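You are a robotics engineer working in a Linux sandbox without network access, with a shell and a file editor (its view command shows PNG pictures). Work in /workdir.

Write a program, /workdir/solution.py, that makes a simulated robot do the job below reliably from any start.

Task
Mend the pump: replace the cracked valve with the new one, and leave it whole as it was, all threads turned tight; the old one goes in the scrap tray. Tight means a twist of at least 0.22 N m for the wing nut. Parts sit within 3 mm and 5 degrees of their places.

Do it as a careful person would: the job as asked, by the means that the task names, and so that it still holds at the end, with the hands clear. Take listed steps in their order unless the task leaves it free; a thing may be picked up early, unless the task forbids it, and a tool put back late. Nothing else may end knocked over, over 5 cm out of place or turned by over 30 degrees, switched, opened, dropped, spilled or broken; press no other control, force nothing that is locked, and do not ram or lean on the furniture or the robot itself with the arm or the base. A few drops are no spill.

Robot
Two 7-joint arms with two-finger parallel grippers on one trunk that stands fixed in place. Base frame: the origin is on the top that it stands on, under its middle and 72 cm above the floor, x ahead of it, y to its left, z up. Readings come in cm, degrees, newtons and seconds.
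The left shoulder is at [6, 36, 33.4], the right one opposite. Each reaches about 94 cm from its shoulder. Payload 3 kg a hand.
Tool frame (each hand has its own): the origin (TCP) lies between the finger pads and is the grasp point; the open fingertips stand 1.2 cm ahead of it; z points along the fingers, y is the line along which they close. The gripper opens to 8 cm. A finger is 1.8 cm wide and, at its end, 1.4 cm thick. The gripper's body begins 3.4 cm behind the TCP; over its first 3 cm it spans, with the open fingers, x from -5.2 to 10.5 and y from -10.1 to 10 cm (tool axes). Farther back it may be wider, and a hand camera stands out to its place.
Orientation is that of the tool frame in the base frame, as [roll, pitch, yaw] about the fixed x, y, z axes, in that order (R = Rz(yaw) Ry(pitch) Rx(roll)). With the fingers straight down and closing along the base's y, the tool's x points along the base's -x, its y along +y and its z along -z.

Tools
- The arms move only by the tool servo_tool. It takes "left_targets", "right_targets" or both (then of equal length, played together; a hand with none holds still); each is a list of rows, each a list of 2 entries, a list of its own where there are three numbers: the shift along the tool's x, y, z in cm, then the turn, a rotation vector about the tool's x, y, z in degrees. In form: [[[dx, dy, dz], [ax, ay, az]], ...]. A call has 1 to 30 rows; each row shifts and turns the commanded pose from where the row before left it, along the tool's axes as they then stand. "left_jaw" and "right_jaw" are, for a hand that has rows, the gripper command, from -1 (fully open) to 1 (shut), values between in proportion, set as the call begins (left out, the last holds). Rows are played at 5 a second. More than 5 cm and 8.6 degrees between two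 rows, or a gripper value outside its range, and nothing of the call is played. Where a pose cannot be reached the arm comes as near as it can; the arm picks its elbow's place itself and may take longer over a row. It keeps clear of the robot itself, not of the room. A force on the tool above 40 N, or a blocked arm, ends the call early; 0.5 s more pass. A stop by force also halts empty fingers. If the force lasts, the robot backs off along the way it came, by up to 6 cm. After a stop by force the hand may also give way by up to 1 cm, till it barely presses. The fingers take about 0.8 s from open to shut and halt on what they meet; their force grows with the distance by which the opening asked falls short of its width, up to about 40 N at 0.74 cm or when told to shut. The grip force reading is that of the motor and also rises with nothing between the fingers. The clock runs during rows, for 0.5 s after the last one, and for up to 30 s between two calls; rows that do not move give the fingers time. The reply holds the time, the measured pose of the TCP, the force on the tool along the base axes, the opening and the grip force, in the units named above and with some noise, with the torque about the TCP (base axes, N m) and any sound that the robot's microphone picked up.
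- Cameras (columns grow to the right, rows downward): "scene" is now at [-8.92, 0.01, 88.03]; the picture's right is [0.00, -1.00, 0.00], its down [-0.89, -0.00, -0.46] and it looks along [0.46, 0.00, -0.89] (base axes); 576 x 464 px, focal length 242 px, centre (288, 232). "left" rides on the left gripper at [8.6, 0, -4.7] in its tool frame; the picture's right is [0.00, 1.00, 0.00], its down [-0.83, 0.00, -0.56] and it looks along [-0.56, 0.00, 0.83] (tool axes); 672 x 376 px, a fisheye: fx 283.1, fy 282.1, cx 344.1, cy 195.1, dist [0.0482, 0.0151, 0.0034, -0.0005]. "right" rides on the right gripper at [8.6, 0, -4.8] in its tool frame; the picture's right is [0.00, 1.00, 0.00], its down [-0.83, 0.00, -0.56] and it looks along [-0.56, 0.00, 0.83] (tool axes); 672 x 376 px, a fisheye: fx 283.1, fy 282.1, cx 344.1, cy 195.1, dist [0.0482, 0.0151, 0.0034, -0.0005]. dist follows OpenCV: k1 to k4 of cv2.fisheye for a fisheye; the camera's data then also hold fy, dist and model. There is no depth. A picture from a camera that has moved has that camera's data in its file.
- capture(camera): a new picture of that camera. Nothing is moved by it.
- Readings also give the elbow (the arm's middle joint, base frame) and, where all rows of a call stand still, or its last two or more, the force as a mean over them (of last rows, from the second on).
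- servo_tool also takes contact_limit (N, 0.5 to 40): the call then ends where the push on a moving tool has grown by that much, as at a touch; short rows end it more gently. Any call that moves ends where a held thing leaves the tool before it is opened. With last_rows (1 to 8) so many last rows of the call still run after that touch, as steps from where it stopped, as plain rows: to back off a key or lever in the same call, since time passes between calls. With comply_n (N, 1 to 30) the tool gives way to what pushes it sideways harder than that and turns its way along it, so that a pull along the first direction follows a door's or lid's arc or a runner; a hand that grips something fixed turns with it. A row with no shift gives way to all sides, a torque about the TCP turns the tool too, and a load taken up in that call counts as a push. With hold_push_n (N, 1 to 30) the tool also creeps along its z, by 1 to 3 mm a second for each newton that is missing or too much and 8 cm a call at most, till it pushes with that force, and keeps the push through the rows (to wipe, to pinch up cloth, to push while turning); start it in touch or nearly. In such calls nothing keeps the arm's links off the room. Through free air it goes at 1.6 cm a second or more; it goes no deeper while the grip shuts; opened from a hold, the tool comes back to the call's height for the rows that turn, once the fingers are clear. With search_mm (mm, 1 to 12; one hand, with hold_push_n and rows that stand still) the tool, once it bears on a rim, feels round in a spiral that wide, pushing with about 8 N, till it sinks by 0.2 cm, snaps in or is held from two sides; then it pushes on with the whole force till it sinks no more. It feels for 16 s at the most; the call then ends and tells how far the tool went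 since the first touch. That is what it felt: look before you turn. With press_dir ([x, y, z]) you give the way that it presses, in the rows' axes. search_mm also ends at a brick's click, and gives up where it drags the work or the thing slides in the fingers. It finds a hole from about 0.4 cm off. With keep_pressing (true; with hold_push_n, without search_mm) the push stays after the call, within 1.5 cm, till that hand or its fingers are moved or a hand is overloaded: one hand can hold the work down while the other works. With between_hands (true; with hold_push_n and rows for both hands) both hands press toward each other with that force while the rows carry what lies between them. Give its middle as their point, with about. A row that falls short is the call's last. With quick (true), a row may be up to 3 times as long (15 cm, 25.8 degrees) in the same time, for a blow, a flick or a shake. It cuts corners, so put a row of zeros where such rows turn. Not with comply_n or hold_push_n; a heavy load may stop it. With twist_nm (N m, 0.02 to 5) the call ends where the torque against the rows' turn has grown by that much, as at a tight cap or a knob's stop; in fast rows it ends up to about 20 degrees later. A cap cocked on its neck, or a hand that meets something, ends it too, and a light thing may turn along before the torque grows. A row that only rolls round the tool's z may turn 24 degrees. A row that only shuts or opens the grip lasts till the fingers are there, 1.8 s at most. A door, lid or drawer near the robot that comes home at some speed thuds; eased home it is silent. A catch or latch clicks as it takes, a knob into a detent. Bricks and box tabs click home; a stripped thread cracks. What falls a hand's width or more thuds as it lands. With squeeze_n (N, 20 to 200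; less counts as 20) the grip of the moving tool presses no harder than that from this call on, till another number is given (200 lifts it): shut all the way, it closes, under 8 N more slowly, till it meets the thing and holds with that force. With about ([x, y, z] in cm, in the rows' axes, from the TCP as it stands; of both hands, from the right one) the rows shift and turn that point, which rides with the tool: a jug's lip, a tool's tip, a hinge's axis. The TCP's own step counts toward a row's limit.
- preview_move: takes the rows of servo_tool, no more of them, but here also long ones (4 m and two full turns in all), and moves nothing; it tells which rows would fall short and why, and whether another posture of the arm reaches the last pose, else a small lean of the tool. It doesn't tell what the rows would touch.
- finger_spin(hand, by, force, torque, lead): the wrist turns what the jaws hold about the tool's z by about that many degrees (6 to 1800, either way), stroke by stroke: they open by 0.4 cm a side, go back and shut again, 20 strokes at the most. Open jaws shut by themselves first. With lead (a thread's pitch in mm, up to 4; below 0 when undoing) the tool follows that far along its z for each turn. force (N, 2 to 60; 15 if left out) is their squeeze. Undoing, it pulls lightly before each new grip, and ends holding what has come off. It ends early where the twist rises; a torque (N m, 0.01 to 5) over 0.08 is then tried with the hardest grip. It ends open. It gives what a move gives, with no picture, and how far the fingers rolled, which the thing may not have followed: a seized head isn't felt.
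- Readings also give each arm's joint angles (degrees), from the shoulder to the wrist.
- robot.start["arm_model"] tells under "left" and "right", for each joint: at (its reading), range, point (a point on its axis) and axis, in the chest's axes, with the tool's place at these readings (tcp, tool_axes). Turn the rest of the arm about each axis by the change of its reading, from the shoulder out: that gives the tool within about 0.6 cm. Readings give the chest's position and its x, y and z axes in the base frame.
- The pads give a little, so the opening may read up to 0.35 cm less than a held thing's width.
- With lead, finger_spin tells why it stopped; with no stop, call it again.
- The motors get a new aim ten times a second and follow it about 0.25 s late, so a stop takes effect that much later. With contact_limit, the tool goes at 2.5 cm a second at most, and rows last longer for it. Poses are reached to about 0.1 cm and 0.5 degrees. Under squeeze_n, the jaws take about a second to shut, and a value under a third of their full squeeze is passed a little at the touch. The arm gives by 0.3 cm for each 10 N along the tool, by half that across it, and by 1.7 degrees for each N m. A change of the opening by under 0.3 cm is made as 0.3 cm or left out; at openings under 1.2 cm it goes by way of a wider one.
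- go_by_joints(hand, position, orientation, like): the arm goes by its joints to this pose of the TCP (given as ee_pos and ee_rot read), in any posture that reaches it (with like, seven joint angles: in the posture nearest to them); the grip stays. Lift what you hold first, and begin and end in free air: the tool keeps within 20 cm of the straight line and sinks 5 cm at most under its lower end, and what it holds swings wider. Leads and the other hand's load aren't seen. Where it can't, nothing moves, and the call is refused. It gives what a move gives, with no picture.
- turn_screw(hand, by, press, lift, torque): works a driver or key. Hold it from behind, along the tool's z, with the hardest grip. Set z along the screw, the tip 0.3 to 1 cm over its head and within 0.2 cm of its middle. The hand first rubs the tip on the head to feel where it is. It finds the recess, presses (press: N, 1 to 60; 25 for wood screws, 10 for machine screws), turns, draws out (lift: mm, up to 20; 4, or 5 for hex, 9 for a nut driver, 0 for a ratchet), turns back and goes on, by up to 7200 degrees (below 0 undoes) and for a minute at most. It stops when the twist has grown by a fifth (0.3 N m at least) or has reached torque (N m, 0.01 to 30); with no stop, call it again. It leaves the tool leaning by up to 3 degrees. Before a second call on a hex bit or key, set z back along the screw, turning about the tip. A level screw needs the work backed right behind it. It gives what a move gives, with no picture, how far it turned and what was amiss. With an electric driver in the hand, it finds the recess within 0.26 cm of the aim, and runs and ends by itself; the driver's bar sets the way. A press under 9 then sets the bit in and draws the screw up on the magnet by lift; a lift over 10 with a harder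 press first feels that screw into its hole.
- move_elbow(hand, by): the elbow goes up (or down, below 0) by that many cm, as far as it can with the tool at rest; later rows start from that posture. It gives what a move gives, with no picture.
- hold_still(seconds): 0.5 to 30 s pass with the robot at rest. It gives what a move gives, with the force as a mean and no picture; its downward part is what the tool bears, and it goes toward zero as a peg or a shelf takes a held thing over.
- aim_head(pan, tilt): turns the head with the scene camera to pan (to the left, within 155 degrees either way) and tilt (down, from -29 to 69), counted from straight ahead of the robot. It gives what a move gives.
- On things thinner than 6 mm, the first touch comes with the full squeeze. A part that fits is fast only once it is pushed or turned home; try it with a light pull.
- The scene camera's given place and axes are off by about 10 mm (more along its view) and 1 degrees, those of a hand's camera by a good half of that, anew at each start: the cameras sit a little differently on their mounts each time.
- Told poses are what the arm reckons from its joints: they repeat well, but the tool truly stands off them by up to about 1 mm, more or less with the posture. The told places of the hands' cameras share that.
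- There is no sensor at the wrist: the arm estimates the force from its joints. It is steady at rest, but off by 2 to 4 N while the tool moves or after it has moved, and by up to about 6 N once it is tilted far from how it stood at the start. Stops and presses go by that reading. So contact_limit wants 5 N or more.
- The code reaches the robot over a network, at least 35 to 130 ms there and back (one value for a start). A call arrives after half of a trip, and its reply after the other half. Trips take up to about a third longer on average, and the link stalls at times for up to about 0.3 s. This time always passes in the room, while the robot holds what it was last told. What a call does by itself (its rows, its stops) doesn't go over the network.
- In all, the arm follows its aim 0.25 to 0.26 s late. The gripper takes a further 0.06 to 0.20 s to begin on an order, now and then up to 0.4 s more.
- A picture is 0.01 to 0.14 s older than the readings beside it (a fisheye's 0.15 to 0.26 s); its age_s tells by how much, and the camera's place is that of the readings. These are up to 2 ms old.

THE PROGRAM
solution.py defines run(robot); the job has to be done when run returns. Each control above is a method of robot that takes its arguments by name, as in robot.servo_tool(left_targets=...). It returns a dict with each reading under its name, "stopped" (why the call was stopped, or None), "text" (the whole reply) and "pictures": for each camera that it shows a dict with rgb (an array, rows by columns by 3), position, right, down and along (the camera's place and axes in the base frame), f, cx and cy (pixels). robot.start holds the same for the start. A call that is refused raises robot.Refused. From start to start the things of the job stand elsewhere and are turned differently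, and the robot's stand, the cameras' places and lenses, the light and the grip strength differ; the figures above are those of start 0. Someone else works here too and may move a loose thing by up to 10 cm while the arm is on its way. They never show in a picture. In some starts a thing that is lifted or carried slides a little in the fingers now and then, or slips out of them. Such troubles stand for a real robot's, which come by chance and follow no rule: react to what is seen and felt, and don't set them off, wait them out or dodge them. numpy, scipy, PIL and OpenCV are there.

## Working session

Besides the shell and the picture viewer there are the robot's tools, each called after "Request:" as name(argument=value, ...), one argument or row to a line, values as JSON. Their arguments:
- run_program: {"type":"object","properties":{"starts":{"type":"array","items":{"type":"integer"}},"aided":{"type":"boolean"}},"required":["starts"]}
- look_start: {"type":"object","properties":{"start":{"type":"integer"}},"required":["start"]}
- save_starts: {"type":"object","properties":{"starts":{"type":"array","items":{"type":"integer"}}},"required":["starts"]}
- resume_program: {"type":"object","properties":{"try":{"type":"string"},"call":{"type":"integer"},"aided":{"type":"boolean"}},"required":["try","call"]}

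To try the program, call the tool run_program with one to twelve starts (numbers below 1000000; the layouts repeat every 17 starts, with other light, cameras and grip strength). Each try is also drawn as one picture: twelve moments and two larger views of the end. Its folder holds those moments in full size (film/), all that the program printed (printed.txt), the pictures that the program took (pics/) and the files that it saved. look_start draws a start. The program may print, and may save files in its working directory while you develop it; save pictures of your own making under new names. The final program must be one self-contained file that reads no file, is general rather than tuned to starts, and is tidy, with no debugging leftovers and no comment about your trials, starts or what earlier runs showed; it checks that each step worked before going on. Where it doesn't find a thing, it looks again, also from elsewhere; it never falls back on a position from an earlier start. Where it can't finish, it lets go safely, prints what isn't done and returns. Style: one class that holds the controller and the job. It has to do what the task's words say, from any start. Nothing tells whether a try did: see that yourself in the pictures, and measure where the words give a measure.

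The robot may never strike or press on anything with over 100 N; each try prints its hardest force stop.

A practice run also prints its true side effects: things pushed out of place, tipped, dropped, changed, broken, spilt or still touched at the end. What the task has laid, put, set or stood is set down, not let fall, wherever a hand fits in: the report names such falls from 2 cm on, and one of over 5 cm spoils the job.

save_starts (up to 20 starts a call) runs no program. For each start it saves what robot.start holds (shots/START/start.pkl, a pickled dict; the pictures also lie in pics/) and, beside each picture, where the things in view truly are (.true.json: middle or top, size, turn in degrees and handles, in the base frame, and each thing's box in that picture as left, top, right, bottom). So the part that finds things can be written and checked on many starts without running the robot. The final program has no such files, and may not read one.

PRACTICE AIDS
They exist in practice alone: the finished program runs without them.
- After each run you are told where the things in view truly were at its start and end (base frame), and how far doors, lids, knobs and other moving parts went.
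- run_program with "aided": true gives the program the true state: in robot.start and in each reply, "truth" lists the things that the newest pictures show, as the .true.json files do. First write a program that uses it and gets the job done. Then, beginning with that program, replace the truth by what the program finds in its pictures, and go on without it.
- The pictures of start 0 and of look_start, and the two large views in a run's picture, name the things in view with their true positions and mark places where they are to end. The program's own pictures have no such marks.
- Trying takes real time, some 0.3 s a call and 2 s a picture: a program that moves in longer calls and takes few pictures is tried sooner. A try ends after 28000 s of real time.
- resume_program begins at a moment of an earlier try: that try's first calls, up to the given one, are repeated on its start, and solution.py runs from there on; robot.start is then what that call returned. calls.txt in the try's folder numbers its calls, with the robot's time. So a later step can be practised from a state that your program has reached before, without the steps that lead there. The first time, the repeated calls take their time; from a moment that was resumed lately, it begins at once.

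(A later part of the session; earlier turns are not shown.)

```bash
cd /workdir && cat src/b_vision.py src/c_arm.py
```

```text
# ----------------------------------------------------------------------------------------- vision

View = namedtuple('View', 'lens camera image colours robot hidden')
Outline = namedtuple('Outline', 'points outward colours')
Sighting = namedtuple('Sighting', 'frame score share')

# log(R/G), log(G/B) and log(G), each less that of the table top: means and spreads
COLOURS = {
    'table': ((-0.02, -0.05, -0.25), (0.07, 0.13, 0.5)),
    'green': ((-0.45, 0.1, -1.2), (0.2, 0.25, 0.6)),
    'shaded green': ((-0.12, 0.42, -1.5), (0.1, 0.15, 0.4)),
    'wood': ((0.19, 0.22, -0.6), (0.07, 0.12, 0.5)),
    'brass': ((0.2, 0.8, -0.8), (0.13, 0.3, 0.7)),
    'orange': ((0.38, 0.35, -0.7), (0.11, 0.2, 0.5)),
    'rust': ((0.48, 0.09, -0.9), (0.12, 0.13, 0.55)),
    'rubber': ((0.08, -0.1, -1.35), (0.1, 0.14, 0.5)),
}


def tints(image):
    logs = np.log(image + 6)
    return np.stack([logs[..., 0] - logs[..., 1], logs[..., 1] - logs[..., 2], logs[..., 1]], -1)


def colour_chances(image, table, rim):
    """For each colour, a picture of how likely each pixel is to have it.
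    Steel and paper only show by being darker, and bluer, than what is around them."""
    seen = tints(cv2.GaussianBlur(image, (0, 0), 0.6)) - table
    fits = np.array([np.exp(-0.5 * (((seen - mean) / spread) ** 2).sum(-1)) for mean, spread in COLOURS.values()])
    rims = cv2.morphologyEx(seen[..., 2], cv2.MORPH_BLACKHAT, np.ones((rim, rim), np.uint8))
    grey = -6 * seen[..., :2].sum(-1)
    chances = dict(zip(COLOURS, fits / (fits.sum(0) + 0.02)))
    return dict(chances, green=chances['green'] + chances['shaded green'], paper=grey.clip(-0.5, 1.5),
                steel=(2.5 * rims).clip(max=0.6) + 0.6 * grey.clip(-0.5, 2.5))


def project(lens, points):
    """Pixels of points in the camera's frame, and whether they are in the picture."""
    across = np.hypot(points[..., 0], points[..., 1]) + 1e-9
    angle = np.arctan2(across, points[..., 2])
    if 'dist' in lens:
        scale = angle * np.polyval([*lens['dist'][::-1], 1], angle.clip(max=1.5) ** 2) / across
    else:
        scale = np.tan(angle.clip(max=1.4)) / across
    pixels = points[..., :2] * scale[..., None] * (lens['f'], lens.get('fy', lens['f'])) + (lens['cx'], lens['cy'])
    size = np.array(lens['rgb'].shape[1::-1])
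    return pixels, (angle < 1.03) & ((pixels > 3) & (pixels < size - 4)).all(-1)


def shadow_mask(lens, camera, clouds):
    """The pixels behind convex things, each given by its corners."""
    mask = np.zeros(lens['rgb'].shape[:2], np.uint8)
    for cloud in clouds:
        points = apply(inv(camera), cloud)
        if (points[:, 2] > 0).mean() > 0.5:
            cv2.fillConvexPoly(mask, cv2.convexHull(project(lens, points)[0].round().astype(np.int32)), 1)
    return cv2.dilate(mask, np.ones((3, 3), np.uint8)) > 0


def in_sight(view, points):
    """Row and column of points in the base frame, and whether nothing known hides them."""
    pixels, seen = project(view.lens, apply(inv(view.camera), points))
    cells = tuple(np.moveaxis((pixels * seen[..., None]).round().astype(int), -1, 0)[::-1])
    return cells, seen & ~view.hidden[cells]


def depths(model, eye, points):
    """Where the rays from the eye enter each piece: 1 is at the point, infinity a miss."""
    out = []
    for part in model:
        normals, offsets = part.planes[:, :3], part.planes[:, 3] + 0.02
        rate = (points - eye) @ normals.T
        cross = -(normals @ eye + offsets) / (rate + 1e-12)
        enter, leave = np.where(rate < 0, cross, 0).max(1), np.where(rate < 0, np.inf, cross).min(1)
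        out.append(np.where(enter < leave, enter, np.inf))
    return np.array(out)


def outline(model, frame, view, spacing):
    """Points on the model's visible edges, so many pixels apart, each with a one pixel step off its piece."""
    eye = (inv(frame) @ view.camera)[:, 3]
    edges, owners = [], []
    for index, part in enumerate(model):
        facing = part.sides @ eye > 0
        crease = (part.sides[:, 0, :3] * part.sides[:, 1, :3]).sum(1) < 0.7
        edges.append(part.edges[(facing.sum(1) == 1) | (facing.all(1) & crease)])
        owners += [index] * len(edges[-1])
    edges, eye = np.concatenate(edges), eye[:3]
    rays = unit(edges - eye)
    run = np.r_[0, np.cumsum(np.linalg.norm(rays[:, 1] - rays[:, 0], axis=1)) * view.lens['f'] / spacing]
    at = np.interp(np.arange(0.5, run[-1]), run, np.arange(len(run)))
    first, last = np.moveaxis(edges[at.astype(int)], 1, 0)
    owners = np.array(owners)[at.astype(int)]
    points = first + (last - first) * (at % 1)[:, None]
    outward = unit(np.cross(points - eye, last - first))
    middles = np.array([part.corners.mean(0) for part in model])[owners]
    outward *= (np.sign(((points - middles) * outward).sum(1)) * np.linalg.norm(points - eye, axis=1))[:, None]
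    seen = depths(model, eye, points).min(0) > 1
    colours = np.array([part.colour for part in model])[owners]
    return Outline(points[seen], outward[seen] / view.lens['f'], colours[seen])


def colour_probes(model, frame, view, gap):
    """Pairs of points, gap pixels within and without the model's coloured patches, and each patch's colour."""
    line = outline(model, frame, view, 1.5 * gap)
    pairs = line.points + np.array([-gap, gap])[:, None, None] * line.outward
    eye = (inv(frame) @ view.camera)[:3, 3]
    names = np.array([part.colour for part in model] + [''])
    within, without = (names[np.r_[depths(model, eye, side), np.full((1, len(side)), 9)].argmin(0)] for side in pairs)
    useful = (within == line.colours) & (without != line.colours) & (line.colours != '')
    return apply(frame, pairs[:, useful]), line.colours[useful]


def search(model, guesses, shifts, step, view):
    """Tries each guessed pose at all shifts; gives each at the shift where its coloured patches fit best,
    with a score up to 1, the best first."""
    distance = np.linalg.norm(guesses[0][:3, 3] - view.camera[:3, 3])
    gap = max(1.3, step * view.lens['f'] / distance)
    names = sorted({part.colour for part in model} - {''})
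    chances = np.array([cv2.GaussianBlur(view.colours[name], (0, 0), gap / 2.5) for name in names])

    def scores(pairs, colours, moves):
        cells, seen = in_sight(view, pairs + moves[:, None, None])
        found, seen = chances[(np.searchsorted(names, colours), *cells)], seen.all(1)
        return ((found[:, 0] - found[:, 1]).clip(-1, 1) * seen).sum(1) / np.maximum(seen.sum(1), 0.6 * len(colours) + 2)

    best = []
    for guess in guesses:
        pairs, colours = colour_probes(model, guess, view, gap)
        likely = shifts
        for probes, kept in ((6, 4000), (24, 100), (len(colours) + 1, 1)):
            if len(likely) > kept or kept == 1:
                few = slice(0, None, len(colours) // probes + 1)
                score = np.concatenate([scores(pairs[:, few], colours[few], some)
                                        for some in np.array_split(likely, len(likely) // 2000 + 1)])
                likely = likely[np.argsort(-score)[:kept]]
        best.append((pose(*likely[0]) @ guess, score.max()))
    return sorted(best, key=lambda found: -found[1])


def nearest_edges(image, pixels, normals, reach):
    """How far along its normal each pixel is from an edge in the picture, and that edge's contrast."""
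    steps = np.arange(-reach - 1.5, reach + 1.6, 0.5)
    profile = 0
    for aside in (-1.2, 0, 1.2):
        start = pixels + aside * normals[:, ::-1] * (1, -1)
        grid = (start[:, None] + steps[:, None] * normals[:, None]).astype(np.float32)
        profile = profile + cv2.remap(image, grid, None, cv2.INTER_CUBIC, borderMode=cv2.BORDER_REPLICATE) / 3
    slope = np.linalg.norm(profile[:, 4:] - profile[:, :-4], axis=2)
    contrast = (slope / (np.linalg.norm(profile[:, 4:] + profile[:, :-4], axis=2) / 2 + 30))[:, 1:-1]
    before, here, after, steps = slope[:, :-2], slope[:, 1:-1], slope[:, 2:], steps[3:-3]
    contrast = contrast * ((here >= before) & (here > after))
    best = np.arange(len(here)), (contrast.clip(max=0.3) * np.exp(-0.5 * (steps / (0.6 * reach)) ** 2)).argmax(1)
    bend = np.minimum(before[best] - 2 * here[best] + after[best], -1e-6)
    return steps[best[1]] + 0.25 * ((before[best] - after[best]) / bend).clip(-1, 1), contrast[best]


def fit(model, frame, views, slack, camera_slack=(1e-6,) * 6, reaches=(5, 4, 3, 3, 2, 2)):
    """Fits the model's edges to the pictures. The slacks say how far the pose, and the camera on its mount,
    may be off. Gives the pose, the camera's change and the share of edges that were found."""
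    prior = np.diag(1 / np.r_[slack, camera_slack] ** 2)
    change = np.zeros(12)
    for reach in reaches:
        normal, pull, found = prior.copy(), -prior @ change, [False]
        now = nudged(frame, change[:6])
        for view in views:
            line = outline(model, now, view, 3.0)
            seen = in_sight(view, apply(now, line.points))[1]
            if not seen.any():
                continue
            to_camera = inv(view.camera @ pose(*change[6:]))
            points, outward = apply(now, line.points[seen]), line.outward[seen] @ now[:3, :3].T
            local = apply(to_camera, points)
            pixels = project(view.lens, local)[0]
            along = unit(np.cross(local, outward @ to_camera[:3, :3].T))
            normals = unit(project(view.lens, local + 0.01 * along)[0] - pixels)[:, ::-1] * (1, -1)
            offsets, contrast = nearest_edges(view.image, pixels, normals, reach)
            rate = np.stack([((project(view.lens, local + 1e-4 * axis)[0] - pixels) * normals).sum(1) / 1e-4
                             for axis in np.eye(3)], 1)
            in_base = rate @ to_camera[:3, :3]
            slopes = np.c_[in_base, np.radians(np.cross(points - now[:3, 3], in_base)),
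                           -rate, -np.radians(np.cross(local, rate))]
            scale = max(0.6, reach / 3)
            weights = ((contrast - 0.03) / 0.15).clip(0, 1) / (1 + (offsets / scale) ** 2) ** 2 / (3 * scale ** 2)
            normal += slopes.T @ (slopes * weights[:, None])
            pull += slopes.T @ (weights * offsets)
            found += list((np.abs(offsets) < 1.2) & (contrast > 0.05))
        change += np.linalg.solve(normal, pull)
    return nudged(frame, change[:6]), change[6:], np.mean(found)


def locate(model, guesses, spans, step, turns, view, slack, rivals=1):
    """Searches round the guesses; for so many of the best, narrows the shift and the turns (rotation vectors)
    down and fits the edges. Gives the winner's pose, the score of its colours and the share of its edges."""
    def narrowed(frame, score):
        for part, turn in product((1 / 2, 1 / 4, 1 / 8), turns):
            turned = [nudged(frame, np.r_[0, 0, 0, turn] * part * count) for count in (0, -1, 1, -2, 2)]
            shifts = lattice(np.minimum(spans, 2 * step * part), step * part)
            frame, score = search(model, turned, shifts, step * part, view)[0]
        frame, _, share = fit(model, frame, [view], slack)
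        return Sighting(frame, score, share)

    best = search(model, guesses, lattice(spans, step), step, view)[:rivals]
    return max((narrowed(*found) for found in best), key=merit)


def merit(sighting):
    return sighting.score + 2 * sighting.share


def flap_turn(view, frame):
    """How far the new valve is turned from this frame: the cut round its flap is a dark ring, open at the hinge."""
    rings = np.array([drum(radius, 0.36, 0.36, sides=360)[:360] for radius in np.arange(1.6, 2.0, 0.04)])
    eye = (inv(frame) @ view.camera)[:3, 3]
    seen = in_sight(view, apply(frame, rings))[1].all(0) & (depths(MODELS['new valve'], eye, rings[0]).min(0) > 1)
    pixels = project(view.lens, apply(inv(view.camera) @ frame, rings))[0].astype(np.float32)
    light = cv2.remap(view.image, pixels, None, cv2.INTER_CUBIC).sum(-1) + 10
    depth = 1 - light.min(0) / np.minimum(light[0], light[-1])
    usual = np.percentile(depth[seen], 65) if seen.any() else 0
    cut = (depth.clip(max=usual) - usual / 2) * seen
    hinge = np.abs(wrap(np.arange(360) - np.arange(360)[:, None] - 270)) < 32
    return np.argmin(hinge @ cut)

# -------------------------------------------------------------------------------------------- arm

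SHOULDER, LEFT_SHOULDER = np.array([6.0, -36.0, 0.0]), np.array([6.0, 36.0, 0.0])
LINKS = ((0, 33.4, 0), (0, 0, -90), (0, 31.6, 90), (8.25, 0, 90), (-8.25, 38.4, -90), (0, 0, 90), (8.8, 0, 90))
JOINT_SIGN, JOINT_ZERO = np.array([1, 1, 1, -1, 1, -1, 1]), np.array([0, 0, 0, 0, 0, 180, 45])
FLANGE = pose(z=20.7, rz=135)
MIRROR = np.diag([1.0, -1.0, 1.0, 1.0])
# The arm's hull as rows of balls: link (8 is the hand), first centre, last centre, radius, number
HULL = (
    (0, (0, 0, 3), (0, 0, 12), 6.6, 3), (0, (-9, -3, 3), (-9, 3, 3), 6.4, 2), (0, (-5, -3, 3), (-5, 3, 3), 6.4, 2),
    (1, (0, 0, -19), (0, 0, -13), 5.6, 2), (1, (0, -1.8, -9.7), (0, -7.4, 0), 5.6, 4),
    (1, (0, -3, 0), (0, -1, -5), 5.6, 2), (2, (0, 0, 7.4), (0, -13, 0), 5.6, 5), (2, (0, 0, 3), (0, -5, 1), 5.6, 2),
    (2, (0, -16, 0), (0, -19, 0), 5.6, 2), (3, (0, 0, -10), (8.25, 5.6, 0), 5.6, 5),
    (3, (8.25, 2, 0), (4, 1, -5), 5.6, 2), (4, (0, 0, 5.6), (-8.25, 10, 0), 5.6, 5), (4, (0, 0, 2), (-4, 5, 1), 5.6, 2),
    (5, (0, 0, -26), (0, 0, -22), 5.6, 2), (5, (0, 3, -18), (0, 3, -18), 5.4, 1),
    (5, (0, 6.5, -14), (0, 9, -5), 3.8, 4), (5, (0, 5.5, 0), (0, 8, 0), 5.2, 2), (6, (0, 0, 0), (8.8, 0, 0), 5.1, 4),
    (6, (8.8, 3.9, 0), (8.8, 3.9, 0), 4.8, 1), (7, (0, 0, 4), (0, 0, 7.5), 4.6, 2),
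    (7, (3.3, 3.3, 8.3), (5.5, 5.5, 8.5), 2.5, 2), (8, (0, -7.7, -5.9), (0, 7.7, -5.9), 2.7, 9),
    (8, (0, -7.5, -8.2), (0, 7.5, -8.2), 3.1, 7), (8, (-3.9, 0, -5.2), (-3.9, 0, -7), 2.4, 2),
    (8, (9.2, 0, -5.8), (9.2, 0, -5.8), 2.3, 1), (8, (3.5, 0, -8.7), (7, 0, -6.9), 1.0, 4))
BALL_LINK = np.concatenate([[link] * count for link, *_, count in HULL])
BALL_CENTRE = np.concatenate([np.linspace(first, last, count) for _, first, last, _, count in HULL])
BALL_RADIUS = np.concatenate([[radius] * count for *_, radius, count in HULL])
BALL_CORNERS = unit(np.array([v for v in block(*[(-1, 0, 1)] * 3) if v.any()]))
MAST = [drum(5, 0, 6.5), drum(4, 6, 9), block((-9.5, 7.6), (-2.6, 2.6), (8.3, 11.3)),
        apply(pose(-1, 0, 11, ry=-11.5), drum(1.8, 0, 66, sides=12))]


def sided(hand, frame):
    """A pose as it is for the right hand, or mirrored for the left one."""
    return frame if hand == 'right' else MIRROR @ frame @ MIRROR


def link_frames(joints):
    """The frames of the right arm's foot, seven links and tool, for any array of joint readings."""
    angles = np.radians(np.asarray(joints, float) * JOINT_SIGN + JOINT_ZERO)
    frames = [np.broadcast_to(pose(*SHOULDER), (*angles.shape[:-1], 4, 4))]
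    for (across, along, bend), angle in zip(LINKS, np.moveaxis(angles, -1, 0)):
        turn = np.zeros_like(frames[0]) + np.eye(4)
        turn[..., 0, 0] = turn[..., 1, 1] = np.cos(angle)
        turn[..., 0, 1], turn[..., 1, 0], turn[..., 2, 3] = -np.sin(angle), np.sin(angle), along
        frames.append(frames[-1] @ pose(x=across, rx=bend) @ turn)
    return np.stack([*frames, frames[-1] @ FLANGE], -3)


def ball_centres(frames):
    return apply(frames[..., BALL_LINK, :, :], BALL_CENTRE[:, None])[..., 0, :]


def tips_height(hand):
    """The height of the lowest corner of the fingertips."""
    return apply(hand, [(-0.95, 0, 1.2), (0.95, 0, 1.2)])[:, 2].min()


def body_height(hand):
    """The height of the lowest point of the hand's body."""
    return (apply(hand, BALL_CENTRE)[:, 2] - BALL_RADIUS)[BALL_LINK == 8].min()


def follow(joints, targets, limits, rounds):
    """The joints with which each arm reaches its target by the least motion, and whether it does."""
    for _ in range(rounds):
        frames = link_frames(joints)
        tool, axes = frames[:, 8], frames[:, 1:8, :3, 2] * JOINT_SIGN[:, None]
        slopes = np.concatenate([np.cross(axes, tool[:, None, :3, 3] - frames[:, 1:8, :3, 3]) / 20, axes], 2)
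        turn = Rotation.from_matrix(targets[:, :3, :3] @ np.swapaxes(tool[:, :3, :3], 1, 2))
        error = np.c_[(targets - tool)[:, :3, 3] / 20, turn.as_rotvec()]
        step = (slopes @ np.linalg.solve(np.swapaxes(slopes, 1, 2) @ slopes + 1e-3 * np.eye(6), error[..., None]))[..., 0]
        step *= 0.4 / np.abs(step).max(1, keepdims=True).clip(0.4)
        joints = (joints + np.degrees(step)).clip(limits[:, 0] + 3, limits[:, 1] - 3)
    return joints, np.linalg.norm(error, axis=1) < 0.01


def heading(frame):
    """The yaw that hand_at would have been given for this pose of the hand."""
    return bearing(frame[:3, 1]) - 90


def rough_posture(frame):
    """Joints near those that reach this pose with the elbow up."""
    toward = bearing(apply(frame, (0, 0, -20)) - SHOULDER)
    return [toward, 15, 0, 135, 0, 30, (toward - heading(frame) + 225) % 360 - 225]


def wrist_strain(frame):
    """A cost that grows as the last joint would near an end of its range in this pose."""
    return ((rough_posture(frame)[6] + 45) / 125) ** 4


def straight(start, end, step=4.0, turn=8.0):
    """The poses of a straight move, one for each row."""
    spin = twist(inv(start) @ end)[3:]
    count = max(np.linalg.norm((end - start)[:3, 3]) / step, np.linalg.norm(spin) / turn, 1)
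    return [pose(*part * (end - start)[:3, 3]) @ start @ pose(0, 0, 0, *part * spin)
            for part in np.linspace(0, 1, int(np.ceil(count)) + 1)[1:]]


def descent(goal, height):
    return [up(goal, rest) for rest in np.linspace(height, 0, int(height / 4) + 2)]


def run_in(goal):
    """The hand's poses as it comes to a grip along its fingers."""
    return [goal @ pose(z=-rest) for rest in (6, 3, 0)]


def stroke(frame, grip, turn, step):
    """The hand's poses as it turns a thing clockwise."""
    return [frame @ pose(rz=-angle) @ grip for angle in range(0, turn + 1, step)]


def orbit(hand, turns):
    """The hand's poses as the shut fingertips circle a nut's hub; turn 0 lies toward the hand's yaw."""
    angles = np.linspace(0, 2 * np.pi, 361)
    rim = np.c_[np.cos(angles), np.sin(angles)]
    path = np.sign(rim.round(6)) * (0.9, 1.4) + 1.25 * rim
    run = np.r_[0, np.cumsum(np.linalg.norm(np.diff(path, axis=0), axis=1))]
    points = np.transpose([np.interp(np.mod(turns, 1), run / run[-1], side) for side in (*path.T, 0 * run)])
    return [pose(*shift) @ hand for shift in apply(pose(rz=heading(hand)), points)]


def swing_over(start, end, turn, height, bulge):
    """The poses of a move round the shoulder: up to a height, across with a bulge ahead, and down.
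    The hand's yaw changes by turn on the way across; its lean is reckoned from the shoulder."""
    def numbers(frame, yaw):
        x, y, z = frame[:3, 3] - SHOULDER
        outward = pose(rz=bearing((x, y)))
        lean = twist(inv(outward) @ frame @ inv(hand_at((0, 0, 0), yaw)) @ outward)[3:]
        return np.r_[np.hypot(x, y), np.arctan2(y, x), z, yaw, lean]

    first, last = numbers(start, heading(start)), numbers(end, heading(start) + turn)
    first[2], last[2] = max(first[2], height), max(last[2], height)
    length = np.linalg.norm((last - first)[:3] * (1, max(first[0], last[0]), 1)) + 2 * bulge
    path = [start]
    for part in np.linspace(0, 1, int(max(length / 4, (abs(turn) + np.linalg.norm((last - first)[4:])) / 8)) + 2):
        radius, angle, z, yaw, *lean = first + part * (last - first)
        outward = np.degrees(angle)
        frame = pose(*SHOULDER, rz=outward) @ pose(radius, 0, z, *lean) @ hand_at((0, 0, 0), yaw - outward)
        path += straight(path[-1], pose(x=bulge * np.sin(np.pi * part)) @ frame, 4.9, 8.5)
    return path[1:] + straight(path[-1], end)


def skin(corners, spacing):
    """Points all over the surface of a convex thing."""
    points = []
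    for triangle in corners[ConvexHull(corners).simplices]:
        count = int(np.linalg.norm(triangle - triangle[[1, 2, 0]], axis=1).max() / spacing) + 1
        shares = np.array([(i, j, count - i - j) for i in range(count + 1) for j in range(count + 1 - i)])
        points.append(shares @ triangle / count)
    points = np.concatenate(points)
    return points[np.unique((points / (0.6 * spacing)).round(), axis=0, return_index=True)[1]]


MAST_SURFACE = cKDTree(np.concatenate([skin(corners, 1.0) for corners in MAST]))
```

```bash
cd /workdir && sed -n 1,480p src/d_job.py
```

```text
# -------------------------------------------------------------------------------------------- job

# seat: its pose in the pump; entry, clear: how far above that it first touches, and is free to travel;
# height, yaws, pitches: where and how the hand takes it; opening, width: of the jaws before and on it;
# aside: where the arm would like to put it meanwhile
Part = namedtuple('Part', 'seat entry clear height yaws pitches opening width aside')
VALVE = Part(pose(z=5.0), 0.85, 17.0, 2.35, range(0, 360, 6), (0,), 3.8, 2.5, (28, -5))
NUT = Part(None, 0.75, 4.0, 1.5, (0, 180, 15, 165, 195, 345), (0, -10, -20), 3.2, 1.6, (34, 2))
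PARTS = {
    'plunger': Part(pose(z=9.9), 10.0, 12.5, 14.9, (0, 180), (0, -12, 12), 4.5, 1.75, (42, -30)),
    'near nut': NUT._replace(seat=pose(-ROD_X, 0, 19.62)),
    'far nut': NUT._replace(seat=pose(ROD_X, 0, 19.62)),
    'barrel': Part(pose(z=5.4), 2.35, 17.0, 12.9, (42, 138, 222, 318), (0,), 8.0, 6.1, (41, -9)),
    'old valve': VALVE,
    'new valve': VALVE,
}
# rests: the tilts, and the spins about its own axis, with which a fallen part can lie;
# waists: up to each tilt, the points at which it can be taken in a makeshift grip; opening: of the jaws over the table
Loose = namedtuple('Loose', 'rests waists opening')
COLLAR, SPOUT, FOOT = (0, 0, 12.9), (0, 5.3, 12.2), (0, 0, 1.2)  # of the barrel
LOOSE = {
    'plunger': Loose([(85, spin) for spin in (0, 30, -30, 60, -60)], {15: [], 180: [(0, 0, 7.0), (0, 0, 0.75)]}, 6.0),
    'nut': Loose([(90, 0), (90, 14), (90, -14), (114, 0), (180, 0)],
                 {15: [(0, 0, 1.1)], 150: [(0, 0, 1.7)], 180: [(0, 0, 0.8)]}, 5.5),
    'barrel': Loose([(70, 129), (70, -129), (87, 15), (87, -15), (87, 0), (180, 0)],
                    {15: [], 78: [COLLAR, (0, 0, 3.5)], 150: [SPOUT, (0, 0, 3.5)], 180: [FOOT]}, 8.0),
    'valve': Loose([(131, 0), (180, 0)], {15: [], 180: [(0, 0, 0.2)]}, 7.0),
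}
NUTS = ('near nut', 'far nut')
BIG = ('plunger', 'barrel', 'board', 'foot', 'leaflet')
MODELS.update({name: MODELS['nut'] for name in NUTS})
YOKE_TOP, NUT_TURNS = 18.9, 6.03
WING_PLAY = 24  # how far the pads slide round a nut's hub before they meet its wings
FLOORS = {'board': ((9.46, 5.46), 1.74), 'tray': ((5.6, 4.6), 0.4)}  # half sizes and heights
# how far a fit may shift and turn a thing from where it is expected
ON_TABLE, LYING = (1, 1, 0.01, 0.1, 0.1, 5), (1, 1, 0.1, 4, 4, 5)
IN_SEAT, IN_HAND = (0.1, 0.1, 0.05, 0.3, 0.3, 3), (0.02, 0.05, 0.2, 1.5, 1.5, 2)
MOUNT_PLAY = (0.06, 0.06, 0.06, 0.1, 0.1, 0.1)  # how far the hand's camera may be off once it is calibrated
LEAST_SCORE, LEAST_SHARE, LEAST_ROOM = 0.2, 0.45, -0.3
# the areas of the table that are searched one by one: their middles and their half size
AREAS = {'part': (list(product((11.5, 44.5), (-31, -2, 27))), (16.5, 15, 0)),
         'tray': ([(28, 0)], (33, 40, 0)), 'leaflet': ([(28, 25)], (33, 45, 0))}
FEET = ((6, -36), (-2, -36), (6, 36), (-2, 36))
TRIES = 5


def kind(name):
    return name.split()[-1]


@lru_cache
def grips_for(name, pitches=None, rolls=(0,)):
    """The poses of the tool in a part's frame from which it can be taken, and what each one's lean costs."""
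    part = PARTS[name]
    ways = [(yaw, pitch, roll) for pitch in pitches or part.pitches for roll in rolls for yaw in part.yaws]
    return [hand_at((0, 0, part.height), *way) for way in ways], [0.06 * np.hypot(*way[1:]) for way in ways]


def tipping(place, hand):
    """The hand's poses as it tips the fallen barrel over its rim: from its head onto its back, or from its back onto
    its foot. The hand turns along only over the dead point; for the rest, the barrel swings between the pads."""
    if tilt_of(place) > 150:
        axis, rim, turn, dead = -place[:3, 0], apply(place, (0, -3.08, 14.5)), 92, (0, 30)
    else:
        axis = unit(np.cross(place[:3, 2], (0, 0, 1)))
        rim, turn, dead = place[:3, 3] + 2.5 * np.cross(place[:3, 2], axis), tilt_of(place), (0, 62)
    return [nudged(hand, np.r_[apply(pose(*rim, *angle * axis), hand[:3, 3] - rim) - hand[:3, 3],
                               (np.clip(angle, *dead) - dead[0]) * axis]) for angle in np.linspace(0, turn, 13)[1:]]


class PumpMender:
    """Moves the robot, keeps track of where things are, and does the job step by step."""

    def __init__(self, robot):
        self.robot = robot
        self.state = dict(robot.start)
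        self.hand, self.other_hand = 'right', 'left'
        self.limits = np.array(robot.start['arm_model']['right']['range'])
        self.mounts = {'scene': np.eye(4), 'right': np.eye(4)}  # how each camera sits off its told place
        self.table_tints = {}
        self.skins = {name: np.concatenate([skin(part.corners, 0.7) for part in model])
                      for name, model in MODELS.items()}
        self.skins['tray'] = self.skins['tray'][(np.abs(self.skins['tray'][:, :2]) > (5.5, 4.5)).any(1)]
        self.places = {}  # the pose of each thing that is known to rest somewhere
        self.released = {}  # where each part left the fingers, till it has been seen again
        self.parked = []  # which part was put aside where; a new place is preferred the next time
        self.upset = set()  # the parts that may have fallen over
        self.slipped = set()  # the parts that fell and have not been taken again
        self.fitted = ['board', 'foot', 'old valve', 'barrel', *NUTS, 'plunger']
        self.seat_grips = {'nut': grips_for('far nut')[0][:2]}  # the grips with which parts go into the pump
        self.held = None
        self.grip = None  # the tool's pose in the frame of what it holds
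        self.held_width = 0.0
        self.bare = None  # spots on the table with nothing near them
        self.wall = np.inf  # how far ahead the table ends
        self.trail = [self.tool]  # the way by which the hand came

    # ------------------------------------------------------------------------------------- moving

    @property
    def tool(self):
        frame = pose(*self.state[f'{self.hand}_ee_pos'])
        frame[:3, :3] = Rotation.from_euler('xyz', self.state[f'{self.hand}_ee_rot'], degrees=True).as_matrix()
        return sided(self.hand, frame)

    @property
    def joints(self):
        return np.array(self.state[f'{self.hand}_joint angles'], float)

    @property
    def other_joints(self):
        return np.array(self.state[f'{self.other_hand}_joint angles'], float)

    @property
    def width(self):
        return self.state[f'{self.hand}_grip_width']

    def call(self, control, **arguments):
        """Uses one of the robot's controls; gives the reason if it was stopped, and notices a lost load."""
        reply = getattr(self.robot, control)(**arguments)
        self.state.update(reply)
        stopped = reply.get('stopped')
        if self.held and (self.width < self.held_width / 2 or 'left the tool' in str(stopped)):
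            self.upset.add(self.held)
            self.slipped.add(self.held)
            raise RuntimeError(f'the {self.release()} slipped out of the fingers')
        return stopped

    def release(self):
        """Notes that the held part is no longer held; gives its name."""
        name, self.held = self.held, None
        self.released[name] = self.tool @ inv(self.grip)
        return name

    def rows(self, poses):
        return [twist(sided(self.hand, inv(before) @ after)).reshape(2, 3).tolist()
                for before, after in zip([self.tool, *poses], poses)]

    def play(self, poses, opening=None, **options):
        """Takes the tool through the poses, and the jaws to an opening; gives the reason if it was stopped."""
        rows, stopped = self.rows(poses), None
        if opening is not None:
            options[f'{self.hand}_jaw'] = 1 - min(opening, 8.0) / 4
        while rows and not stopped:
            stopped = self.call('servo_tool', **{f'{self.hand}_targets': rows[:30]}, **options)
            rows = rows[30:]
        return stopped

    def move(self, target, step=4.0, **options):
        """A straight move that has to arrive."""
        self.travel(straight(self.tool, target, step), **options)

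    def travel(self, poses, **options):
        stopped = self.play(poses, **options)
        distance, angle = apart(self.tool, poses[-1])
        if stopped or distance > 1.0 or angle > 4.0:
            raise RuntimeError(f'the hand did not get where it should ({stopped or "out of reach"})')

    def settle(self, target, within=0.15):
        """Comes to a pose in free air, till the fingertips or the foot of their load are so near their place."""
        foot = inv(self.grip) if self.held else np.eye(4)
        for _ in range(8):
            miss = (self.tool @ foot - target @ foot)[:3, 3]
            if np.linalg.norm(miss * (1, 1, 0.3)) < within and apart(self.tool, target)[1] < 4 * within + 0.4:
                return
            self.move(target, 2.0)

    def rise(self, height):
        self.move(up(self.tool, height), 2.0)

    def set_jaws(self, opening):
        if abs(opening - self.width) > 0.2:
            self.play([self.tool], opening)

    def go_by_joints(self, hand, frame, joints):
        frame = sided(hand, frame)
        angles = Rotation.from_matrix(frame[:3, :3]).as_euler('xyz', degrees=True)
        if self.call('go_by_joints', hand=hand, position=frame[:3, 3].tolist(), orientation=angles.tolist(),
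                     like=[float(angle) for angle in joints]):
            raise RuntimeError(f'the {hand} arm was stopped')

    def raise_elbow(self):
        """Brings the elbow back over the line from shoulder to wrist, bit by bit, with the tool at rest."""
        tool = self.tool[None]
        goal = follow(np.array([rough_posture(self.tool)]), tool, self.limits, 25)[0][0]
        goal[6] = self.joints[6] + wrap(goal[6] - self.joints[6])
        for steps_left in range(round(np.abs(goal - self.joints).max() / 15), 0, -1):
            joints, there = follow(self.joints[None] + (goal - self.joints) / steps_left, tool, self.limits, 8)
            if not there[0] or self.room(joints, self.width, ())[0] < 0.5:
                return
            with suppress(self.robot.Refused):
                self.go_by_joints(self.hand, tool[0], joints[0])

    def park_other_arm(self):
        """Draws the idle arm in and raises it; the left one, which is near the pump, turns its slim side to that."""
        turn = -bearing(self.seat('far nut')[:3, 3] - LEFT_SHOULDER) - 10 if self.other_hand == 'left' else 0
        for joints in ((0, -50, 0, 140, 0, 90, 0), (turn, -35, 0, 55, 0, 60, 0)):
            self.go_by_joints(self.other_hand, link_frames(joints)[8], joints)

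    def change_hands(self):
        """Draws the working arm aside and lets the other one take over. The left arm is the mirror image of
        the right one, so while it works, all poses are kept mirrored."""
        if self.tool[2, 3] < 70:
            spots = [[hand_at((36, -26, z), yaw)] for z in (42, 48) for yaw in range(0, 360, 45)]
            self.reach(spots, [0] * len(spots), self.width)
        self.hand, self.other_hand = self.other_hand, self.hand
        for poses in (self.places, self.released):
            poses.update({name: sided('left', frame) @ pose(rz=180) for name, frame in poses.items()})
        self.bare = self.bare * (1, -1, 1)
        self.trail = [self.tool]
        self.park_other_arm()

    # ----------------------------------------------------------------------------------- planning

    def surface(self, without=()):
        return cKDTree(np.concatenate([apply(frame, self.skins[name]) for name, frame in self.places.items()
                                       if name not in without] + [np.full((1, 3), 1e3)]))

    def room(self, joints, opening, touching):
        """The room that each posture has to spare; an elbow that swings far out counts as a lack of it.
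        The fingers and their load may touch the things so named."""
        def to_points(tree, centres, radii):
            return (tree.query(centres, distance_upper_bound=11)[0] - radii).min(-1)

        def to_balls(mine, centres, radii):
            own = balls[:, mine]
            squares = ((own ** 2).sum(-1)[..., None] + (centres ** 2).sum(-1)[..., None, :]
                       - 2 * own @ np.swapaxes(centres, -1, -2))
            return (np.sqrt(squares.clip(0)) - BALL_RADIUS[mine, None] - radii).min((1, 2))

        frames = link_frames(joints)
        balls = ball_centres(frames)
        outer, inner = BALL_LINK >= 3, BALL_LINK <= 2
        tips = np.array([(0, side * (opening / 2 + y), z) for side in (-1, 1) for y, z in ((0.7, 0.3), (1.3, -1.7))])
        load = apply(frames[:, 8], apply(inv(self.grip), self.skins[self.held][::12]) if self.held else tips)
        other = ball_centres(MIRROR @ link_frames(self.other_joints))
        return np.min([to_points(self.surface(), balls[:, outer], BALL_RADIUS[outer] + 0.4),
                       to_points(self.surface(touching), apply(frames[:, 8], tips), 1.1),
                       to_points(self.surface(touching), load, 0.8),
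                       to_points(MAST_SURFACE, load, 0.8),
                       load[..., 2].min(1) + (4 if 'table' in touching else -1),
                       to_points(MAST_SURFACE, balls[:, outer], BALL_RADIUS[outer] - 0.3),
                       (balls[:, outer, 2] - BALL_RADIUS[outer]).min(1),
                       self.wall - np.c_[balls[..., 0] + BALL_RADIUS, load[..., 0]].max(1),
                       (75 - np.abs(joints[:, 2])) / 10,
                       to_balls(outer, other, BALL_RADIUS + 1.8),
                       to_balls(BALL_LINK >= 5, balls[:, inner], BALL_RADIUS[inner] + 1.8)], 0).clip(max=4)

    def rehearse(self, joints, routes, opening, touching=(), first_rounds=4):
        """The room at each pose of each route, from these postures on; below 0 where it is out of reach."""
        postures, reached = [], []
        for index in range(max(map(len, routes))):
            targets = np.array([route[min(index, len(route) - 1)] for route in routes])
            joints, there = follow(joints, targets, self.limits, 4 if index else first_rounds)
            postures.append(joints)
            reached.append(there)
        postures, reached = np.stack(postures, 1), np.stack(reached, 1)
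        rooms = np.full(reached.shape, -9.0)
        whole = np.flatnonzero(reached.all(1))
        for some in np.array_split(whole, whole.size * reached.shape[1] // 400 + 1) if whole.size else ():
            rooms[some] = self.room(postures[some].reshape(-1, 7), opening, touching).reshape(len(some), -1)
        return rooms

    def in_reach(self, poses):
        """Asks the robot whether it can play these poses."""
        some = poses[::-(len(poses) // 30 + 1)][::-1]
        return 'fall short' not in self.robot.preview_move(**{f'{self.hand}_targets': self.rows(some)})['text']

    def way_to(self, target, room_there):
        """The roomiest short way to a pose, a low one with a load, or None; it may be as narrow as its ends are.
        If there is none from here, the hand first goes part of the way back by which it came."""
        least = min(0.1, room_there, self.room(self.joints[None], self.width, ())[0]) - 0.1
        back = straight(self.tool, self.trail[-1]) + self.trail[:len(self.trail) // 3:-1]
        for lead in ([self.tool], back):
            turn = wrap(heading(target) - heading(lead[-1]))
            ends = lead[-1][2, 3], target[2, 3]
            ways = [lead + swing_over(lead[-1], target, turn, height, bulge)
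                    for turn in (turn, turn - np.copysign(360, turn)) if abs(turn) < 330
                    for height in (min(ends), *np.arange(max(ends), 52, 7)) for bulge in (0, 10, 20)]
            rooms = self.rehearse(np.tile(self.joints, (len(ways), 1)), ways, self.width)
            costs = [((4 - room[:len(way)]) ** 2).sum() + len(way) + 4 * bool(self.held) * np.mean(way, 0)[2, 3]
                     for room, way in zip(rooms, ways)]
            for index in [index for index in np.argsort(costs) if rooms[index].min() >= least][:4]:
                if self.in_reach(ways[index]):
                    return ways[index]
        return None

    def rooms_along(self, routes, opening, touching):
        """The least room along each route, for an arm that begins it with the elbow up."""
        joints = np.array([rough_posture(route[0]) for route in routes])
        return self.rehearse(joints, routes, opening, touching, 25).min(1)

    def approach(self, routes, costs, opening, touching=()):
        """Takes the hand to the first pose of the best route that is clear all along; gives its index, or None."""
        def room_from_here(route):
            return self.rehearse(self.joints[None], [route], opening, touching).min()

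        rooms, starts = self.rooms_along(routes, opening, touching), np.array([route[0] for route in routes])
        costs = np.add(costs, list(map(wrist_strain, starts))) - rooms.clip(max=2.5) - 30 * rooms.clip(max=0.3)
        costs[rooms < LEAST_ROOM] = np.inf
        for _ in range(min(14, np.isfinite(costs).sum())):
            index = np.argmin(costs)
            costs += np.linalg.norm((starts - starts[index])[:, :3, 3], axis=1) < 10  # next, rather try elsewhere
            costs[index] = np.inf
            way = self.way_to(starts[index], rooms[index])
            if not way:
                continue
            self.trail = [self.tool]
            self.travel(way, opening=None if self.held else opening)
            self.trail = way
            if abs(self.joints[2]) > 25 or room_from_here(routes[index]) < min(rooms[index], 1.2) - 0.2:
                self.raise_elbow()
            if room_from_here(routes[index]) >= LEAST_ROOM and self.in_reach(routes[index]):
                return index
        return None

    def reach(self, routes, costs, opening, touching=()):
        """Like approach, where the job cannot go on otherwise."""
        index = self.approach(routes, costs, opening, touching)
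        if index is None:
            raise RuntimeError('the arm has no clear way there')
        return index

    # ------------------------------------------------------------------------------------- seeing

    def look(self, camera='right'):
        """A new picture, with what of the robot may be in it."""
        if camera == 'right':
            self.call('hold_still', seconds=0.5)
        self.call('capture', camera=camera)
        lens = self.state['pictures'][camera]
        told = pose(*lens['position'])
        told[:3, :3] = Rotation.from_matrix(np.transpose([lens['right'], lens['down'], lens['along']])).as_matrix()
        last = 5 if camera == 'right' else 8
        robot = [*MAST, *(apply(self.tool @ pose(rz=side) @ pose(y=self.width / 2), part.corners)
                          for side in (0, 180) for part in MODELS['finger'])]
        for frames in (link_frames(self.joints), MIRROR @ link_frames(self.other_joints)):
            robot += [centre + radius * BALL_CORNERS
                      for centre, radius, link in zip(ball_centres(frames), BALL_RADIUS, BALL_LINK) if 0 < link <= last]
        image = cv2.GaussianBlur(lens['rgb'].astype(np.float32), (0, 0), 0.6)
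        view = self.screened(View(lens, told @ self.mounts[camera], image, None, robot, None))
        if camera not in self.table_tints:
            cells, seen = in_sight(view, lattice((20, 28, 0), 1) + (22, -10, 0))
            self.table_tints[camera] = np.median(tints(image[cells][seen]), 0)
        return view._replace(colours=colour_chances(image, self.table_tints[camera], 25 if camera == 'right' else 7))

    def screened(self, view, without=(), before=None):
        """The view with the robot and the known things marked as hiding what is behind them:
        all but those named, and only what is nearer than the pose before, if that is given."""
        things = dict(self.places, **({self.held: self.tool @ inv(self.grip)} if self.held else {}))
        clouds = view.robot + [apply(frame, part.corners) for name, frame in things.items() if name not in without
                               for part in MODELS[name]]
        eye = view.camera[:3, 3]
        limit = np.inf if before is None else np.linalg.norm(before[:3, 3] - eye)
        near = [cloud for cloud in clouds if np.linalg.norm(cloud.mean(0) - eye) < limit]
        return view._replace(hidden=shadow_mask(view.lens, view.camera, near))

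    def pump_model(self):
        return [part for name in self.fitted if name in BIG
                for part in placed(MODELS[name], PARTS[name].seat if name in PARTS else np.eye(4))]

    def seat(self, name):
        return self.places['foot'] @ PARTS[name].seat

    def place_pump(self, frame):
        """Notes where the pump is, and with it the parts that are in it."""
        change = frame @ inv(self.places['foot']) if 'foot' in self.places else None
        for name in self.fitted:
            seat = PARTS[name].seat if name in PARTS else np.eye(4)
            self.places[name] = frame @ seat if change is None else change @ self.places[name]

    def sight_pump(self, view):
        """Corrects the pump's place for the posture that the arm has now."""
        foot = self.places['foot']
        frame, _, share = fit(self.pump_model(), foot, [self.screened(view, self.fitted, foot)],
                              (0.05, 0.05, 0.001, 0.01, 0.01, 0.1), reaches=(4, 3, 2, 2))
        if share > LEAST_SHARE:
            self.place_pump(frame)

    def sight_load(self, view):
        """Checks how the held part sits in the fingers: it may have slid down, and a big one may have swung too."""
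        view = self.screened(view, [self.held, *self.places], self.tool @ inv(self.grip))
        view = view._replace(camera=inv(self.tool) @ view.camera)
        model = placed(MODELS[self.held], inv(self.grip))
        guesses = [pose(*-slide * self.tool[2, :3]) for slide in (0, 0.25, 0.5, 0.75, 1.0)]
        if self.held in BIG:
            swung = [slid @ pose(ry=swing, rz=turn)
                     for slid, swing, turn in product(guesses[::2], range(-35, 36, 7), (0, -8, 8))]
            guesses.append(locate(model, swung, (0, 0, 0), 0.2, [(0, 7, 0), (0, 0, 8)], view, IN_HAND, 4).frame)
        shares = [fit(model, guess, [view], IN_HAND, MOUNT_PLAY)[2] for guess in guesses]
        best = np.argmax(shares) if max(shares) > max(shares[0] + 0.1, 0.4 if self.held == 'barrel' else 0.6) else 0
        self.grip = self.grip @ inv(fit(model, guesses[best], [view], IN_HAND)[0])

    def sight_seat(self, name, view):
        """Looks whether a part is on its seat in the pump, and notes its pose if so."""
        self.sight_pump(view)
        seat = self.seat(name)
        view = self.screened(view, [name, *self.fitted], seat)
        heights, yaws, turn = (0,), (0,), 0 if kind(name) == 'valve' else 3
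        if name in NUTS:
            known = bearing((inv(seat) @ self.places.get(name, seat))[:3, 0])
            heights, yaws, turn = (0, YOKE_TOP - seat[2, 3]), known + np.arange(-90, 90, 10), 10
        found = max((locate(MODELS[name], [up(seat, height) @ pose(rz=yaw) for yaw in yaws], (0.15, 0.15, 0), 0.15,
                            [(0, 0, turn)], view, IN_SEAT) for height in heights), key=merit)
        if found.score < LEAST_SCORE or found.share < LEAST_SHARE:
            return False
        frame = found.frame @ pose(rz=flap_turn(view, found.frame) if name == 'new valve' else 0)
        if name in NUTS:  # its rod leaves it little play
            frame[:2, 3] = frame[:2, 3].clip(seat[:2, 3] - 0.1, seat[:2, 3] + 0.1)
        self.places[name] = frame
        return True

    def resting(self, name, turn, spot):
        """The pose of a thing that is turned so, with its middle over a spot and its lowest point on it."""
        points = apply(turn, self.skins[name])
        return pose(*np.subtract(spot, (*points.mean(0)[:2], points[:, 2].min()))) @ turn

    def floor(self, point):
        """The height of what is under a point: the pump's board, the tray's floor or the table."""
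        under = [height for name, (size, height) in FLOORS.items()
                 if name in self.places and (np.abs(apply(inv(self.places[name]), point)[:2]) < size).all()]
        return max(under, default=0.0)

    def seek(self, name, view, spot, spans):
        """The best fit of a thing that rests near a spot in any way that it can; its frame is at its middle."""
        middle = pose(*self.skins[name].mean(0))
        yaws = {'barrel': range(0, 360, 12), 'leaflet': range(30, 151, 8)}.get(name, range(0, 180, 12))
        rests = [[pose(rz=yaw) for yaw in ((0,) if kind(name) == 'valve' else yaws)]]
        rests += [[pose(rz=yaw) @ pose(rx=tilt) @ pose(rz=spin) for yaw in range(0, 360, 15)]
                  for tilt, spin in (LOOSE[kind(name)].rests if name in self.upset else ())]
        model, step = placed(MODELS[name], inv(middle)), {'leaflet': 1.5, 'nut': 0.3}.get(kind(name), 0.5)
        return max((locate(model, [self.resting(name, turn, spot) @ middle for turn in turns], spans, step,
                           [(0, 0, 12)], view, LYING if name in self.upset else ON_TABLE, 6 if turns is rests[0] else 3)
                    for turns in rests), key=merit)

    def sight(self, name, view, last=None, span=0.0):
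        """Looks for a thing on the table, anywhere or within a span of its last pose, and notes its pose if found."""
        middle = self.skins[name].mean(0)
        spots, spans = ([apply(last, middle)], (span, span, 0)) if span else AREAS.get(name, AREAS['part'])
        level = self.floor(spots[0]) if span and name in PARTS else 0.0
        view = self.screened(view, [name, *(FLOORS if name in self.upset else ['tray'])],
                             last if 0 < span < 5 else None)
        found = max((self.seek(name, view, (*spot[:2], level), spans) for spot in spots), key=merit)
        ray = view.camera[:3, 3] - found.frame[:3, 3]
        for height in [height for _, height in FLOORS.values()] + [0.0] if name in PARTS else ():
            spot = found.frame[:3, 3] + ray * (height - level) / ray[2]
            if self.floor(spot) == height:
                found = found if height == level else self.seek(name, view, (*spot[:2], height), (1, 1, 0))
                level = height
                break
        frame = found.frame @ pose(*-middle)
        around = apply(frame, self.skins[name])
        around = around[around[:, 2] < around[:, 2].min() + 0.3] * (1, 1, 0)
        cells, seen = in_sight(view, around + 3 * unit(around - found.frame[:3, 3] * (1, 1, 0)))
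        on_table = span or level or name in BIG or (view.colours['table'][cells][seen] > 0.5).sum() > 0.4 * seen.sum()
        at_feet = min(np.linalg.norm(frame[:2, 3] - foot) for foot in FEET) < 9
        least_score, least_share = (0.38, 0.6) if name == 'tray' and not span else (LEAST_SCORE, LEAST_SHARE)
        if name in self.upset and not (span and close(frame, last, 1.5, 12)):
            least_score, least_share = 0.25, 0.65
        if at_feet or not on_table or found.score < least_score or found.share < least_share:
            return False
        if tilt_of(frame) < 15:
            self.upset.discard(name)
            frame = pose(*frame[:2, 3], level, rz=bearing(frame[:3, 0]))
            if name == 'new valve':
                frame = frame @ pose(rz=flap_turn(view, frame))
            elif span and name != 'barrel':
                turn = bearing(last[:3, 0]) - bearing(frame[:3, 0])
                frame = frame @ pose(rz=turn if name == 'old valve' else 180 * round(turn / 180))
        self.places[name] = frame
        return True

    def outlooks(self, name, last):
        """Views of the table: from the hand round a pose, if one is given, and then from farther off.
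        The head's camera helps, except with a fallen part, for which it is too coarse."""
        near = [] if last is None else [(*last[:2, 3], 22, heading(self.tool) + turn) for turn in (0, 120, -120)]
        wide = [(22, -13, 32, 170), (24, 9, 32, 120), (38, -12, 32, 0), (29, -33, 32, 260), (37, 16, 32, 50)]
        if last is None:
            yield self.look('scene')
```

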